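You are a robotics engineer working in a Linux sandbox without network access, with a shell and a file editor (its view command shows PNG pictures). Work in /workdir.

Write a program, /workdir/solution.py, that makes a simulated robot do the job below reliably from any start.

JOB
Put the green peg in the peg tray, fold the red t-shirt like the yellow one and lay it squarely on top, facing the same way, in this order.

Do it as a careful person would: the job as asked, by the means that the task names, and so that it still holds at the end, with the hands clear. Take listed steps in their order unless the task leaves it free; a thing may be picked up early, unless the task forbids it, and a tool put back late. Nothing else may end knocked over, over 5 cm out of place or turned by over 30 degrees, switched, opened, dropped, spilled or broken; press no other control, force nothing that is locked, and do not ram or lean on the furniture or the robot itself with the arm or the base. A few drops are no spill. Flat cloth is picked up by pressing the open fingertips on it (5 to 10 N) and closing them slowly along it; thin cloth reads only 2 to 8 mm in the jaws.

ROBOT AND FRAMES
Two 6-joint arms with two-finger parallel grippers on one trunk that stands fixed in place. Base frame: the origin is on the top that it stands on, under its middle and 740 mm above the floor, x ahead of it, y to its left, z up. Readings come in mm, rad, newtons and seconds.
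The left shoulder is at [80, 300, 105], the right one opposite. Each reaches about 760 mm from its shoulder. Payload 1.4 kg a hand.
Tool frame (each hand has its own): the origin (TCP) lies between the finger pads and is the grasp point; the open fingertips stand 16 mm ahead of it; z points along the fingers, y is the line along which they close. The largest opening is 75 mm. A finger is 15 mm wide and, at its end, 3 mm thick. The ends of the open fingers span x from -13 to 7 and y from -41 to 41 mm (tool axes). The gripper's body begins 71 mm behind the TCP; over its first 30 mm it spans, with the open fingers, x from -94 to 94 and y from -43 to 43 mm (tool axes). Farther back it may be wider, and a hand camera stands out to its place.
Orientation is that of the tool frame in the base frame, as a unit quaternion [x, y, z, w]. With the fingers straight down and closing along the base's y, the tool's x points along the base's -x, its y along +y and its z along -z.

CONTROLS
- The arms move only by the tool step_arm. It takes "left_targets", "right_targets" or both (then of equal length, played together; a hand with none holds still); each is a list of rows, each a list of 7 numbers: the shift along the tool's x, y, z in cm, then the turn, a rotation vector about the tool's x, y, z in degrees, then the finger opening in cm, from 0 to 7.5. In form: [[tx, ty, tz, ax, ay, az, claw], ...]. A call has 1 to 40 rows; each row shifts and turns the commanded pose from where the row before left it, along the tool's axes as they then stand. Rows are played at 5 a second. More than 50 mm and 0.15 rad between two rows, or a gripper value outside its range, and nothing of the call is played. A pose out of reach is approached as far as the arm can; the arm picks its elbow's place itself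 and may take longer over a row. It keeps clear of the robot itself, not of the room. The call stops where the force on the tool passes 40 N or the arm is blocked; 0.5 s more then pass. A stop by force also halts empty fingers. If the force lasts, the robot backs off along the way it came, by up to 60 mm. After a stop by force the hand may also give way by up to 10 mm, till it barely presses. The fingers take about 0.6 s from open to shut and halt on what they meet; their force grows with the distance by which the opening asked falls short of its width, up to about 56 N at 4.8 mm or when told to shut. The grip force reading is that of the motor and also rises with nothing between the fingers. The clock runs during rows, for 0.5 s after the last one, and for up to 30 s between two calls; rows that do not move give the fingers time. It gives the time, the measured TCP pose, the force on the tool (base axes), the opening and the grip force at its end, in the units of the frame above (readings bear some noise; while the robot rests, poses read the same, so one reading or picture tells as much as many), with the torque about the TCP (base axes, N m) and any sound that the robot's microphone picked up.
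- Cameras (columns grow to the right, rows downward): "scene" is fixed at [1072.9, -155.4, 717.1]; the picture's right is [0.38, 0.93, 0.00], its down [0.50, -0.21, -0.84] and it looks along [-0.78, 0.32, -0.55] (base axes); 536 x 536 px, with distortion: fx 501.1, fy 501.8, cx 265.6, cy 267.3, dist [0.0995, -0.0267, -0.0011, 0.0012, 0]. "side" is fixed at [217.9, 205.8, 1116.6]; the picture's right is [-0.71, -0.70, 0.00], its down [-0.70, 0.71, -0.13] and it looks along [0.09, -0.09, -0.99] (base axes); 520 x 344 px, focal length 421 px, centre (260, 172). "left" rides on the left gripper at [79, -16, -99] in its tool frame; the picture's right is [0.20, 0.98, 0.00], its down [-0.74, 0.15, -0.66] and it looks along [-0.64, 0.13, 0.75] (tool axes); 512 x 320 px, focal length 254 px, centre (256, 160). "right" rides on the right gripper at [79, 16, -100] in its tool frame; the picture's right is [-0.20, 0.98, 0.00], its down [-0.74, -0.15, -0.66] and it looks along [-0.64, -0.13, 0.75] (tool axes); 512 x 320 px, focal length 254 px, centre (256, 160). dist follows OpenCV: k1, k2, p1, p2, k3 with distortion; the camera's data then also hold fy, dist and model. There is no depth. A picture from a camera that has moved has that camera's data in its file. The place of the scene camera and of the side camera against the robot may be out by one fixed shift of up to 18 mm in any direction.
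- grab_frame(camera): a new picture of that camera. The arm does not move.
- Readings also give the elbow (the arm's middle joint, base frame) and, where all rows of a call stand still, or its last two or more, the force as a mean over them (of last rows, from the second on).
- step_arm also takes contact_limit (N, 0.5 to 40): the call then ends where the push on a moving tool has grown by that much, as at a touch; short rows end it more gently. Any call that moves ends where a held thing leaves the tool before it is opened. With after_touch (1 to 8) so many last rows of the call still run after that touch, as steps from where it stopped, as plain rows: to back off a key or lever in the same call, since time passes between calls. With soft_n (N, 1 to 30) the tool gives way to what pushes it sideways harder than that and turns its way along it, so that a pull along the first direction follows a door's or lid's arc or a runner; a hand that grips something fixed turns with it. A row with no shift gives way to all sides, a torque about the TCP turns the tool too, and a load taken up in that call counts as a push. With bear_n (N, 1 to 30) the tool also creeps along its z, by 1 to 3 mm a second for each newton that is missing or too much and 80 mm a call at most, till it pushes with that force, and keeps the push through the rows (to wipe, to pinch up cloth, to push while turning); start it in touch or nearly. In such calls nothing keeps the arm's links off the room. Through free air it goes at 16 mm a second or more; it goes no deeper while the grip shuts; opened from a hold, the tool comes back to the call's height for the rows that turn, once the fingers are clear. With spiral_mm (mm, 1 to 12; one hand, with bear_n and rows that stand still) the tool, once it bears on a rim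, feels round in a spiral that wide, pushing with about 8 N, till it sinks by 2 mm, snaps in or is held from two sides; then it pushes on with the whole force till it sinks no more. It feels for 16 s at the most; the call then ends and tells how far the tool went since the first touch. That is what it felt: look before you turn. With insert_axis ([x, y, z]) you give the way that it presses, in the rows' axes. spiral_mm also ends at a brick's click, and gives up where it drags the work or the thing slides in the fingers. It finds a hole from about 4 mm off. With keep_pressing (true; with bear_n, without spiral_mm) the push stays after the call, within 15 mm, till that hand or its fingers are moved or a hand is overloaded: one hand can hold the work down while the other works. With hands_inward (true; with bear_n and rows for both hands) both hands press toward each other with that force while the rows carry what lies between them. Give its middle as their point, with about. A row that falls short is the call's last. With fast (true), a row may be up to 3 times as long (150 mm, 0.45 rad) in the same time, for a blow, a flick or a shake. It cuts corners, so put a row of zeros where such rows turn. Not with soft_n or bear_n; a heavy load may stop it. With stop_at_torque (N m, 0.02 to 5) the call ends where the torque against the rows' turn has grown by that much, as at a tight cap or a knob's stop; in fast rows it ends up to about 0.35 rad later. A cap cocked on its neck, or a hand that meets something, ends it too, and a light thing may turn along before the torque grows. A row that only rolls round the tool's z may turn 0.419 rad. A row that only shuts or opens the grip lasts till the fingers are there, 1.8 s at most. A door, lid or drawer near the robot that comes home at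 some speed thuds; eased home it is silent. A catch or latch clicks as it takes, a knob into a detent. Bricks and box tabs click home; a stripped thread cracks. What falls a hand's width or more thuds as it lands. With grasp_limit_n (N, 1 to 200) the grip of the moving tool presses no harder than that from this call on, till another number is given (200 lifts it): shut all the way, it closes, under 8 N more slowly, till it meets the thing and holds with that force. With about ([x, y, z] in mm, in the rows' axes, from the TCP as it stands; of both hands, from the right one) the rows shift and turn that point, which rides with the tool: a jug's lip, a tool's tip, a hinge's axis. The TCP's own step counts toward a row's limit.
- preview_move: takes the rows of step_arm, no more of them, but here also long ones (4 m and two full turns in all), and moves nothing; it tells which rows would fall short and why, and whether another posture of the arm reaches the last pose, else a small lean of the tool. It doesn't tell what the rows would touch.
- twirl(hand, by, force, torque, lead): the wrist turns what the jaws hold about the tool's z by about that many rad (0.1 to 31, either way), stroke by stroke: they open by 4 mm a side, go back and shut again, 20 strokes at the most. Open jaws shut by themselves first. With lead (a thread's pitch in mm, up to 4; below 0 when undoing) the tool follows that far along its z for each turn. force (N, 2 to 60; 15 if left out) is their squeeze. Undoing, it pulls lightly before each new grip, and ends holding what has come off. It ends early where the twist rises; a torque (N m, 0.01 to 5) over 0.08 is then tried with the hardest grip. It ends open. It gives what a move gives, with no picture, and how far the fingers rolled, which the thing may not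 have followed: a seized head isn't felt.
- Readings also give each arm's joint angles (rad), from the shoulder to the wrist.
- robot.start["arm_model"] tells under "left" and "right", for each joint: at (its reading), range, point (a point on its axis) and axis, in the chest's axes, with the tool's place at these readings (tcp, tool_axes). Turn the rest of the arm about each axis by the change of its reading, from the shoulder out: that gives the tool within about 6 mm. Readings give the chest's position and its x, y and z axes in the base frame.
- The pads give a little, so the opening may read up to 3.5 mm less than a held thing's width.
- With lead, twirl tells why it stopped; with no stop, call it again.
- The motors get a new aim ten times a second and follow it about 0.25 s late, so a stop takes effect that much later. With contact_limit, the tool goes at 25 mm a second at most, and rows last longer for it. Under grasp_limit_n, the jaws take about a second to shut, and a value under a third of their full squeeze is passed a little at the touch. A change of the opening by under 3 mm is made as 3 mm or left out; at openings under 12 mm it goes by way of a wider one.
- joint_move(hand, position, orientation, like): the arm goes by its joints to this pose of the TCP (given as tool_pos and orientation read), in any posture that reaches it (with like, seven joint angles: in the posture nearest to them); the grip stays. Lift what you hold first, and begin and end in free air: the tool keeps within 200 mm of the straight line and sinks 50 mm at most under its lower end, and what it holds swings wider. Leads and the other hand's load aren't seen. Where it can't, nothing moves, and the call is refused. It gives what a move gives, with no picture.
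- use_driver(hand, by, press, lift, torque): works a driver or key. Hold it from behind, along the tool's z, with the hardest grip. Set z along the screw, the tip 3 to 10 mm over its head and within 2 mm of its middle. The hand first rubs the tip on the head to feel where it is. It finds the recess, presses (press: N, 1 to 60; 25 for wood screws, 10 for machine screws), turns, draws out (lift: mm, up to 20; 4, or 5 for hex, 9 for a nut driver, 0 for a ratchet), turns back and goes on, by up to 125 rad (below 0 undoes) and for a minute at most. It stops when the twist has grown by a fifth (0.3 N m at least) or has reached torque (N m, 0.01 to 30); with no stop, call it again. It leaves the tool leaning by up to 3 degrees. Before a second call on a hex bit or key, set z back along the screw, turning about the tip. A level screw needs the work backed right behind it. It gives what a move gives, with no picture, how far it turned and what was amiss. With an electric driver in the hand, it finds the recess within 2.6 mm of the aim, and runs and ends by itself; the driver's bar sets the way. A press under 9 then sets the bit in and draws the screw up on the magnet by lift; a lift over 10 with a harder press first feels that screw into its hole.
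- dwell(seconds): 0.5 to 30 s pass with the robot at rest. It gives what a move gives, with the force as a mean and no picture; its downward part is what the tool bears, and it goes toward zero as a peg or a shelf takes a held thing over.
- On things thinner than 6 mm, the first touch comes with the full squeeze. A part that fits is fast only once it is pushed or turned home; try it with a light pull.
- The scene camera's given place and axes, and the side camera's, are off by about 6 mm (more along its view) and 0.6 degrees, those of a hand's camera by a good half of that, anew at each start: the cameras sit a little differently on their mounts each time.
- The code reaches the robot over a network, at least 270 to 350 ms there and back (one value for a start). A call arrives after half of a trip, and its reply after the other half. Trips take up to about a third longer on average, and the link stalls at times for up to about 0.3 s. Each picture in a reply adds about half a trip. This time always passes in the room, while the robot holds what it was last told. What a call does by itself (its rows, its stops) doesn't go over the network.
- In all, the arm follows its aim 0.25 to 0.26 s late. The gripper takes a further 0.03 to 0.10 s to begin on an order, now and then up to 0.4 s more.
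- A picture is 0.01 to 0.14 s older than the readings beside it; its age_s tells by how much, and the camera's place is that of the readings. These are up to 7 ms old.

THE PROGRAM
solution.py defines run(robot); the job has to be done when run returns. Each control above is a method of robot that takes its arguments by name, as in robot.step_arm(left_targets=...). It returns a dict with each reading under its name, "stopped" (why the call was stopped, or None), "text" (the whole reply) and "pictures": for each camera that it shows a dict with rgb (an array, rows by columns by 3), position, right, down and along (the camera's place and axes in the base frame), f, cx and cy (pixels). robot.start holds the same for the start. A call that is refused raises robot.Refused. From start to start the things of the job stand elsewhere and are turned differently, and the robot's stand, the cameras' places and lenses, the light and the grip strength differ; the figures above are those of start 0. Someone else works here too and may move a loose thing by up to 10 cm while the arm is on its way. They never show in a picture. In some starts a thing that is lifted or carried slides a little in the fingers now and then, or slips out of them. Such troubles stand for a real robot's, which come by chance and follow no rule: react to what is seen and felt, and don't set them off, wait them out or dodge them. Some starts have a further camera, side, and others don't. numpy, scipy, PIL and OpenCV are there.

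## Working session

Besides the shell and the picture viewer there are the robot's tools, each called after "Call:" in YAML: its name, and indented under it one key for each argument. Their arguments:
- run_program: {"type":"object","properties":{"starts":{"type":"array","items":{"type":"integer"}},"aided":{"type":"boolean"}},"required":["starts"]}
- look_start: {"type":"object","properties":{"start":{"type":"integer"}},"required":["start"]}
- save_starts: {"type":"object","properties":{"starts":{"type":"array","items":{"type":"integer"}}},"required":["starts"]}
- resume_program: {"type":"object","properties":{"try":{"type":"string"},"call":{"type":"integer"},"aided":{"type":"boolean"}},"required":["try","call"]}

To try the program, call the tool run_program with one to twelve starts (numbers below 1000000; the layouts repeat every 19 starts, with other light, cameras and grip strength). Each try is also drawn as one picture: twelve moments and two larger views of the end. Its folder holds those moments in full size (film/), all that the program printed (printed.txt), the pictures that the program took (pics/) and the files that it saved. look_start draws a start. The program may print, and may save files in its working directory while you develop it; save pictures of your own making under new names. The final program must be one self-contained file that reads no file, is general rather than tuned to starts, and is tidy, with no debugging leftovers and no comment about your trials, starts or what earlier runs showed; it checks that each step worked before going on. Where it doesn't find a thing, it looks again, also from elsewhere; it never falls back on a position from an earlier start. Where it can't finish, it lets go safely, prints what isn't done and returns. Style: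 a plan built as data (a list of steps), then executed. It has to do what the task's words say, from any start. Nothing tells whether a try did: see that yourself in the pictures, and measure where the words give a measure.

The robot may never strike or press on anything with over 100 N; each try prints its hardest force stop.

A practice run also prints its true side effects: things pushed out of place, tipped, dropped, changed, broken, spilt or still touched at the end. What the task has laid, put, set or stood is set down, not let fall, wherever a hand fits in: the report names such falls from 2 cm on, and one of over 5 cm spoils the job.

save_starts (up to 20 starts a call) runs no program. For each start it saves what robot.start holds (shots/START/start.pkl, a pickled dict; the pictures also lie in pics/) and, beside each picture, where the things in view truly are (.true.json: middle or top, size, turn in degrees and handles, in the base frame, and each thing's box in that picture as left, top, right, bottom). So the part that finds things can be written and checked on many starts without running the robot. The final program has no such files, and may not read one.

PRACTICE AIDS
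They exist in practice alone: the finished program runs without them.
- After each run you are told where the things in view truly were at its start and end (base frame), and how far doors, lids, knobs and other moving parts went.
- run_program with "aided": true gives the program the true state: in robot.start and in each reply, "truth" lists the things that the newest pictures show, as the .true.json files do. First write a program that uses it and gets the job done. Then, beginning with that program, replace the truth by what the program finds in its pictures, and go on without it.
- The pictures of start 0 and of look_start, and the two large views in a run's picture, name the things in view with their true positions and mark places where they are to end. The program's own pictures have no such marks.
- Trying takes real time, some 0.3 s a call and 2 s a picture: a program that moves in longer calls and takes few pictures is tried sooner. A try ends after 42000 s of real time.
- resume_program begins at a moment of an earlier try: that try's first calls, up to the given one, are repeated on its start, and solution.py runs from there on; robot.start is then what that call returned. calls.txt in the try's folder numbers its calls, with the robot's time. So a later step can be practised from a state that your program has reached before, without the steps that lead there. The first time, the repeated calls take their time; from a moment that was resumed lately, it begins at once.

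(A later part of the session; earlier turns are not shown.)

```bash
cd /workdir; cat src/5_job.py
```

```text
# ----------------------------------------------------------------------------------- the job

VAR = dict(length=219, line=87, apex=137, high=164, skew=8, end=65, taut=8, inset=18, drift=25, half=2.9, lay=(3.2, 4.3), stretch=12)

PEG_LENGTH, PEG_TOP, TRAY_TOP, PILE_TOP, PACKET_TOP = 100.0, 16.0, 30.0, 42.0, 64.0
PILE_SIZE = (216.0, 176.0)
FOLDED = np.array([[-108, -88], [92, -88], [108, -48], [100, 0], [108, 48], [92, 88], [-108, 88]], float)

# How the spread t-shirt lies: its outline, the direction from hem to collar, the nearer neck point, and its length.
Lie = namedtuple("Lie", "outline up neck length")


def pair(middle, angle, span):
    return {"left": middle + toward(angle) * span / 2, "right": middle - toward(angle) * span / 2}


def lifting(pinches, top, turn):
    """Stations from the pinches up to the places top, rising first."""
    stations = []
    for part, rise in ((0.0, 0.2), (0.1, 0.45), (0.3, 0.75), (0.6, 0.97)):
        start = {hand: pinch.point for hand, pinch in pinches.items()}
        lines = [places["left"] - places["right"] for places in (start, top)]
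        middle = sum((1 - part) * start[hand] + part * top[hand] for hand in HANDS) / 2
        span = length(lines[0] * FLAT) + (length(lines[1] * FLAT) - length(lines[0] * FLAT)) * part
        places = pair(middle * FLAT, bearing(lines[0]) + turn * (part + rise) / 2, span)
        stations.append(Station({hand: places[hand] + rise * top[hand][2] * UP for hand in HANDS}, turn * (part + rise) / 2))
    return stations


class Job(Bench):
    """The steps of the job, each with the check that tells from the overview whether it is done."""

    def __init__(self, robot):
        super().__init__(robot)
        self.tray = self.pile = self.home = self.middle = None
        self.spreads, self.pile_moved, self.laid = 0, False, False

    # The peg

    def peg_in_tray(self):
        self.tray = self.find_box(TRAY_COLOURS, TRAY_TOP, ((125, 185), (65, 115)))
        self.find_pile()
        green = (GRID[self.map(["green"], PEG_TOP) > 0] - self.tray.centre) @ turned(self.tray.angle)
        return (np.abs(green[:, :2]) < np.divide(self.tray.size, 2)).all(1).sum() * CELL ** 2 > 500

    def take_peg(self):
        """Take the peg by its middle.  Returns the hand's miss there."""
        arms = self.arms
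        peg = self.find_box(["green"], PEG_TOP - 4, ((75, 135), (8, 34)))
        posture, pinches = self.stance({"left": Pinch(peg.centre * FLAT + 4 * UP, left_of(toward(peg.angle)))})
        arms.travel(arms.shifted(posture, 62 * UP + 14 * left_of(pinches["left"].closing)), 70)
        seen = peg._replace(size=(PEG_LENGTH, 18))
        for glance in range(3):
            last, seen = seen, self.find_again(self.grab("left"), ["green"], seen)
            if glance and length(seen.centre - last.centre) < 9:
                break
            closing = left_of(toward(seen.angle))
            closing *= np.sign(closing @ pinches["left"].closing)
            posture = arms.through(posture, [{"left": gripping(seen.centre * FLAT + 4 * UP, closing)}])[0][0]
            self.settle(posture, 52)
        arms.move([Leg([arms.shifted(posture, 6 * UP)], 52, 14), Leg([posture], 52, 8), Leg([posture], 0)], grasp_limit_n=25)
        if not 11 < arms.opening("left") < 22:
            raise Setback("the peg is not between the fingers")
        self.taken = posture
        return np.clip((seen.centre - peg.centre) * FLAT, -25, 25)

    def put_peg(self):
        arms, miss = self.arms, self.take_peg()
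        tray = self.tray._replace(centre=self.tray.centre + miss / 2)
        posture, pinches = self.stance({"left": Pinch(tray.centre * FLAT + 10 * UP, left_of(toward(tray.angle)))})
        closing = pinches["left"].closing
        arms.travel(arms.shifted(posture, 95 * UP + 25 * left_of(closing) - 60 * closing), 0)
        if arms.opening("left") < 11:
            raise Setback("the peg slipped from the fingers")
        view = self.grab("left")
        tray = self.find_again(view, TRAY_COLOURS[:2], tray)
        closing = left_of(toward(tray.angle)) * np.sign(left_of(toward(tray.angle)) @ closing)
        other = GRID[(view.map(["blue"], 18) > 0) & (np.linalg.norm(GRID - tray.centre * FLAT, axis=2) < 70)]
        aside = -13 * np.sign((other.mean(0) - tray.centre) @ closing) if len(other) > 30 else 0
        tip = arms.pose("left")[0]
        ahead = (GRID[view.map(["green"], tip[2] + 10) > 0] - tip) @ left_of(closing)
        slid = np.clip(np.percentile(ahead, 99.5) - PEG_LENGTH / 2, -30, 30) if len(ahead) > 20 else 0
        place = tray.centre * FLAT + aside * closing - slid * left_of(closing) + 10 * UP
        posture = arms.through(posture, [{"left": gripping(place, closing)}])[0][0]
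        arms.move([Leg([arms.shifted(posture, 60 * UP)], 0, 25)])
        self.settle(arms.shifted(posture, 8 * UP), 0)
        arms.move([Leg([arms.shifted(posture, 6 * UP)], 0, 14), Leg([posture], 0, 8), Leg([posture], 27),
                   Leg([arms.shifted(posture, 50 * UP)], 27, 20)], grasp_limit_n=200)
        self.offset, self.taken = self.offset + np.clip(0.6 * miss + 0.4 * (tray.centre - self.tray.centre), -25, 25), None

    # The pile

    def find_folded(self, colour, height):
        """The folded t-shirt of that colour, with its angle toward the collar, or None."""
        field = self.map([colour], height)
        field[GRID[..., 1] > -20] = np.minimum(field[GRID[..., 1] > -20], 0)
        outlines = blobs(field, 6000)
        if not outlines or (field > 0).sum() * CELL ** 2 < 12000:
            return None
        centre, angle = outlines[0].mean(0), math.pi / 2
        for step, reach in ((4, 70), (1, 8)):
            centre, angle, _ = fit_shape(field, FOLDED, centre, angle + np.radians(step * np.arange(-7, 8)), reach, 200)
        return Box(centre * FLAT + height * UP, angle, PILE_SIZE)

    def find_pile(self):
        seen = self.laid and self.find_folded("red", PACKET_TOP) or self.find_folded("yellow", PILE_TOP - 3)
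        if not seen:
            raise Unseen("the pile is not in view")
        if not self.laid or length((seen.centre - self.pile.centre) * FLAT) > 35:
            self.pile = seen
        self.arms.boxes = [self.tray, self.pile]
        if not self.pile_moved:
            self.home = self.pile

    def room(self):
        """How far along the table is free up to the pile."""
        return (self.pile.centre + corners_of(self.pile.size) @ turned(self.pile.angle)[:, :2].T)[:, 0].min() - 5

    def draw_pile(self, goal, angle):
        """Slide the pile to goal under the closed left fingertips, and turn it to angle on the way."""
        arms, way, self.pile_moved = self.arms, unit((goal - self.pile.centre) * FLAT), True
        lead = 42 * way - 9 * INWARD + PILE_TOP * UP
        places = np.linspace(self.pile.centre * FLAT + lead, goal * FLAT + lead + 27 * way, 6)
        posture, spots = self.stance({"left": Pinch(places[0], left_of(unit((places.mean(0) - FOOT["left"]) * FLAT)))})
        turns = np.linspace(0, np.clip(angle - self.pile.angle, -0.25, 0.25), len(places))
        postures = arms.through(posture, [{"left": gripping(place, turned(turn) @ spots["left"].closing)}
                                          for place, turn in zip(places, turns)])[0]
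        self.touch(posture, 0, 14)
        arms.move([Leg([pressing(one, 14) for one in postures], 0, 14)], most=2 * WATCHED_ROWS)
        arms.move([Leg([arms.shifted(arms.posture(["left"]), 25 * UP)], 0, 14), Leg([arms.raised(postures[-1], 130)], 0)])

    def push_pile(self):
        """Push the pile home by the middle of its lowest t-shirt, with the open left fingertips brushing the table.

        The camera's side of the hand leads, as only that side is steep enough to pass under the t-shirts above.
        """
        arms, pile, miss = self.arms, self.pile, self.misses["left"] * FLAT
        way = toward(np.clip(bearing(self.home.centre - pile.centre), -0.25, 0.25))
        closing, pointing, arms.boxes = -left_of(way), 0.22 * way - UP, [self.tray]
        start = pile.centre * FLAT + 94 * left_of(toward(pile.angle)) - 42 * way + miss
        posture = {"left": arms.solve_afresh("left", gripping(start, closing, pointing))}
        self.touch(posture, 72, 4)
        level = aim = arms.pose("left")[0][2] + 1
        ends = start + 102 * way, self.home.centre * FLAT + miss
        for index, middle in enumerate(np.linspace(*ends, math.ceil(length(ends[1] - ends[0]) / 42) + 1)):
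            facing = left_of(pose_of("left", posture["left"])[1][:, 1])
            posture = arms.through(posture, [{"left": gripping(middle - 102 * facing + aim * UP, closing, pointing)}])[0][0]
            arms.move([Leg([posture], 72, 14)])
            aim = np.clip(aim - np.clip(0.9 * (arms.pose("left")[0][2] - level), -2, 8) * (index > 0), level - 16, level + 2)
        posture = arms.shifted(arms.posture(["left"]), 4 * UP - 30 * way)
        arms.move([Leg([posture], 72, 14), Leg([arms.raised(posture, 130)], 72)])

    def has_room(self):
        self.find_pile()
        return self.room() > 470

    def make_room(self):
        self.draw_pile(self.pile.centre + (530 - self.room()) * ALONG, self.pile.angle)

    def near_place(self):
        """Where both hands reach the pile, next to the t-shirt."""
        return at(np.clip(np.percentile(self.cloth()[:, 0], 97) + 112, 395, 430), self.edge + 160)

    def pile_is_near(self):
        self.find_pile()
        return (np.abs(self.pile.centre - self.near_place())[:2] < (24, 30)).all()

    def fetch_pile(self):
        self.draw_pile(self.near_place(), math.radians(88))

    def pile_is_home(self):
        self.find_pile()
        return length((self.home.centre - self.pile.centre) * FLAT) < 42

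    def return_pile(self):
        if not self.laid:
            self.draw_pile(self.home.centre, self.home.angle)
        elif (self.home.centre - self.pile.centre) @ ALONG > 30:
            self.push_pile()
        else:
            raise Stuck("it stands to one side of its place")

    # The t-shirt

    def heap_is_open(self):
        return cv2.contourArea(np.float32(self.cloth()[:, :2])) > 68000

    def open_heap(self):
        """Lift the heap by its far ends, let it hang past the table's edge and draw it back over that edge."""
        outline, edge = self.cloth(14), self.edge
        gaps = np.linalg.norm(outline[::2, None] - outline[::2], axis=2)
        ends = sorted(outline[::2][list(np.unravel_index(gaps.argmax(), gaps.shape))], key=lambda end: end @ at(1, 1))
        ends = [farthest(outline, end - other) for end, other in (ends, ends[::-1])]
        line = unit(ends[1] - ends[0])
        pinches = {"right": Pinch(ends[0] + 15 * line + UP, line, 55, 10 * line),
                   "left": Pinch(ends[1] - 19 * line + UP, left_of(line), 55, -10 * line)}
        span, middle, last = gaps.max() + 22, np.clip(self.room() - 280, 200, 230), min(edge + 305, -50)
        way = [(edge - 75, 315, 0), (edge - 75, 185, 0), (edge - 20, 75, 0), (edge + 80, 38, 0), (edge + 180, 36, 0.04),
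               (last - 37, 30, 0.14), (last, 10, 0.2)]
        stations = [Station(pair(at(middle, inward, up), angle, span - 2 * index), angle - bearing(line))
                    for index, (inward, up, angle) in enumerate(way)]
        route = [Leg(lifting(pinches, stations[0].places, -bearing(line)) + stations, 0)]
        self.take(pinches, route, 14)
        self.lead(route)
        self.release(stations[-1], 50)

    def lie(self):
        outline = self.cloth()
        corner = farthest(outline, at(-1, -0.8))
        seam, along_seam = line_through(stretch(outline, corner, -40, -190))
        hem, along_hem = line_through(stretch(outline, corner, 40, 190))
        up = unit(along_seam - left_of(along_hem))
        neck = farthest(outline[np.abs((outline - seam) @ left_of(up) - 110) < 40], up)
        return Lie(outline, up, neck, abs((neck - hem) @ left_of(along_hem)))

    def lies_spread(self):
        return self.spreads > 0 and self.lie().length > (372 if self.spreads < 3 else 335)

    def spread(self):
        """Hang the t-shirt from a hem corner and the sleeve on its side, and draw it face up over the table's edge."""
        outline, edge = self.cloth(), self.edge
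        sleeve = farthest(outline[outline[:, 0] > outline[:, 0].mean()], at(0.5, 1))
        hem = farthest(outline, at(-1, 0.9)) if self.spreads else farthest(outline[outline[:, 1] < edge + 180], at(1, -0.35))
        line = unit(sleeve - hem)
        if hem[1] < edge + 10:
            hem = hem + line * (edge + 10 - hem[1]) / line[1]
        inside = left_of(line) * np.sign(left_of(line) @ (outline.mean(0) - hem))
        pinches = {"right": Pinch(hem + 20 * inside + 28 * line + 3 * UP, line, 46, 8 * inside, sweep=23 * line),
                   "left": Pinch(sleeve + 20 * inward_at(outline, sleeve) + 2 * UP, left_of(line), 46, 8 * inward_at(outline, sleeve))}
        span = max(length(pinches["right"].point + 23 * line - pinches["left"].point) - 5, 290)
        rise, last, start = 50, min(edge + 305, -45), np.clip(self.room() - 420, 100, 130)
        way = [(edge - 70, 310, 0, rise), (edge - 70, 180, 0, rise), (edge - 25, 70, 0.45 * rise, 0.8 * rise),
               (edge + 70, 38, 0.85 * rise, 0.45 * rise), (edge + 190, 36, rise, 15), (last - 35, 30, rise, 5), (last, 10, rise, 0)]
        stations = []
        for inward, up, ahead, above in way:
            ahead = min(ahead, 0.5 * (start + span - 245) - 72 - inward)
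            along = math.sqrt(span ** 2 - ahead ** 2 - above ** 2)
            stations.append(Station({"right": at(start, inward, up), "left": at(start + along, inward + ahead, up + above)},
                                    math.atan2(ahead, along) - bearing(line)))
        route = [Leg(lifting(pinches, stations[0].places, -bearing(line)) + stations, 0)]
        self.take(pinches, route)
        self.spreads += 1
        self.lead(route)
        self.release(stations[-1], 46)

    def lies_halved(self):
        return self.middle is not None and 190 < np.ptp(np.percentile(self.cloth(8)[:, 0], (2, 98))) < 285

    def fold_in_half(self):
        """Lift the t-shirt by the line across its middle and lay it down with the hem half underneath."""
        if self.middle is not None and not self.lies_spread():
            raise Stuck("the t-shirt lies neither spread nor halved")
        (outline, up, neck, _), edge = self.lie(), self.edge
        across, middle = left_of(up), neck - VAR["length"] * up
        right, left = (crossing(outline, middle, side * across) - 22 * side * across for side in (-1, 1))
        right += across * max(0, edge + 26 - right[1])
        beside = (neck - right) @ across
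        left = right + across * min(np.clip(beside - 158 - edge, 185, 265), length(left - right))
        pinches = {"left": Pinch(left + 3 * UP, up, 42, least=VAR["half"]),
                   "right": Pinch(right + 3 * UP, up, 42, 8 * across, VAR["half"])}
        span, start = length(left - right) + VAR["stretch"], (left + right) / 2
        inmost = np.clip(edge + 70 + length(left - right) - beside, -108, -80)
        end = at(max(103, 172 + 0.75 * inmost), inmost - span / 2)
        top = end + 260 * ALONG
        lift = [Station(pair((1 - part) * start + part * top + height * UP, bearing(across) - part * bearing(up), span),
                        -part * bearing(up), hinge=across) for part, height in ((0, 50), (0.05, 120), (0.3, 200), (0.7, 255), (1, 252))]
        way = [(228, 222, 0.24), (185, 190, 0.48), (135, 152, 0.6), (75, 100, 0.6), (28, 45, 0.6), (0, 20, 0.6)]
        laying = [Station(pair(end + ahead * ALONG + height * UP, math.pi / 2, span), -bearing(up), -UP + lean * ALONG, across)
                  for ahead, height, lean in way]
        self.take(pinches, [Leg(lift + laying, 0)])
        self.middle = end + 100 * ALONG + ((neck - start) @ across + 48) * INWARD
        self.lead([Leg(lift, 0, 40)])
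        self.lead([Leg(laying, 0, 32)])
        self.release(laying[-1], 30, -26 * ALONG)

    def misses_at_pile(self, ending):
        """Touch the pile in the attitude of the ending posture, and see from its edges how far each hand misses there."""
        arms, pile, misses = self.arms, self.pile, {}
        middle = sum(pose_of(hand, joints)[0] for hand, joints in ending.items()) / 2
        self.touch(arms.shifted(ending, pile.centre * FLAT - 45 * left_of(toward(pile.angle)) + PILE_TOP * UP - middle), 0, 5)
        for hand in HANDS:
            tip = arms.pose(hand)[0]
            rise = np.clip(tip[2] - PILE_TOP, -25, 25)
            seen = self.map(["yellow"], PILE_TOP + rise - 7, [self.grab(hand)])
            misses[hand] = self.displacement(seen, "yellow", pile.centre[2], tip, np.zeros(3)) + (rise + 3) * UP
        arms.park()
        return misses

    def lies_on_pile(self):
        if not self.laid:
            return False
        local = (self.cloth(PACKET_TOP) - self.pile.centre) @ turned(self.pile.angle)
        ends = np.percentile(local[:, :2], (4, 96), axis=0) * [[-1], [1]]
        return np.abs(ends - np.divide(self.pile.size, 2)).max() < 25

    def lay_on_pile(self):
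        """Lift the halved t-shirt by one side fold.  Draw its other side onto the pile and lay the middle back over it."""
        if self.laid or not self.lies_halved():
            raise Stuck("the t-shirt lies neither halved on the table nor squarely on the pile")
        outline, pile = self.cloth(8), self.pile
        fold, side = line_through(stretch(outline, crossing(outline, self.middle, -ALONG), -100, 60))
        up = -left_of(side)
        expected = self.middle + (VAR["length"] - (self.middle - fold) @ up) * up + 8 * UP
        neck, clarity = self.views[0].collar(expected, up, 36)
        neck = neck if clarity > 0.2 else expected
        foot, span = fold + side * ((neck - fold) @ side - VAR["line"]) + 22 * up, 133
        foot += side * np.clip(self.edge + 30 - min(foot[1], foot[1] + span * up[1]), 0, 14)
        pinches = {"right": Pinch(foot + 4 * UP, side, 50, 8 * up, VAR["lay"][0], pointing=0.45 * up - UP),
                   "left": Pinch(foot + span * up + 4 * UP, -side, 50, -15 * up, VAR["lay"][1], pointing=-0.3 * up - UP)}
        heading = pile.angle - 0.04
        collar, turn = toward(heading), heading - bearing(up)
        across, start = left_of(collar), foot + span / 2 * up
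        taut = span + VAR["taut"]
        centre = pile.centre * FLAT + collar * (taut / 2 + VAR["inset"] - pile.size[0] / 2 - ((neck - fold) @ up - 218) / 2)

        def station(beyond, height, lead=0.0):
            places = pair(centre + beyond * across + (PILE_TOP + height) * UP + lead * VAR["drift"] * collar, heading, taut)
            places["right"] += lead * VAR["skew"] * (across + UP)
            return Station(places, turn, hinge=up)

        apex, high, far = VAR["apex"], VAR["high"], np.clip(pile.centre[0] - 500, -95, -65)
        inward = [station(*one) for one in ((far, 330), (far / 2, 290), (25, 225, 0.5), (85, 212, 1), (apex - 13, high + 22, 1), (apex, high, 1))]
        outward = [station(*one) for one in ((apex - 51, high - 5, 1), (apex - 115, 103, 0.7), (4, 54, 0.3), (-42, 42), (-VAR["end"], 24))]
        top = sum(inward[0].places.values()) / 2
        lift = [Station(pair((1 - part) * start + part * top * FLAT + back * side + rise * top[2] * UP, bearing(up) + swing * turn, span + 4),
                        swing * turn, hinge=up)
                for part, back, rise, swing in ((0, 5, 0.15, 0), (0, 25, 0.4, 0), (0.1, 60, 0.7, 0.05), (0.4, 50, 0.95, 0.35), (0.7, 25, 1, 0.7))]
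        stations = lift + inward + outward
        posture, self.pinches = self.stance(pinches, ways=(1,))
        goals = [{hand: goal_at(one, hand, pinch, 0) for hand, pinch in self.pinches.items()} for one in stations]
        there = self.misses_at_pile(self.arms.through(posture, goals)[0][-1])

        view = self.line_up(posture, 6, {"left": 50 * side + 18 * up + 22 * UP})["left"]
        seen, clarity = view.collar(neck + self.misses["left"], up, 30)
        if clarity > 0.25:
            off = side * ((seen - neck - self.misses["left"]) @ side)
            self.misses = {"left": self.misses["left"] + off, "right": self.misses["right"] + off / 2}
        self.pinch(posture)
        self.lead([Leg(lift[:3], 0, 40)])
        self.misses = there
        self.lead([Leg(lift[3:] + inward[:1], 0, 40)])
        self.lead([Leg(inward[1:], 0, 30)])
        self.lead([Leg(outward, 0, 28)])
        self.laid = True
        self.release(outward[-1], 32, -26 * across)


# ---------------------------------------------------------------------------------- the plan

# A step: what it achieves, how, how to tell that it is done, and the earlier step without which it is left out.
Step = namedtuple("Step", "words act done needs", defaults=(None,))
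TRIES = 5

PLAN = [
    Step("put the green peg in the tray", Job.put_peg, Job.peg_in_tray),
    Step("make room for the red t-shirt", Job.make_room, Job.has_room),
    Step("open the heap", Job.open_heap, Job.heap_is_open),
    Step("spread the t-shirt face up", Job.spread, Job.lies_spread, Job.open_heap),
    Step("fold it in half", Job.fold_in_half, Job.lies_halved, Job.spread),
    Step("bring the pile within reach of both hands", Job.fetch_pile, Job.pile_is_near, Job.fold_in_half),
    Step("fold its sides and lay it squarely on the pile", Job.lay_on_pile, Job.lies_on_pile, Job.fetch_pile),
    Step("put the pile back in its place", Job.return_pile, Job.pile_is_home),
]


def work_at(job, step):
    """Work at a step until it is seen to be done.  Returns what stood in its way, or None."""
    trouble, fresh = None, bool(job.views)
    for tries_left in range(TRIES, -1, -1):
        try:
            if trouble:
                job.let_go()
            if trouble or not fresh:
                job.look(isinstance(trouble, Unseen))
            trouble, fresh = None, False
            if step.done(job):
                return None
            if tries_left:
                step.act(job)
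        except Stuck as reason:
            return reason
        except (Setback, ValueError, IndexError, AttributeError, cv2.error) as error:
            trouble = error
    return trouble or "it did not come out right"


def execute(job):
    undone = {}
    for step in PLAN:
        trouble = "an earlier step failed" if step.needs in undone else work_at(job, step)
        if trouble:
            undone[step.act] = "Not done: %s (%s)." % (step.words, trouble)
    print("\n".join(undone.values()) or "Done.")
```

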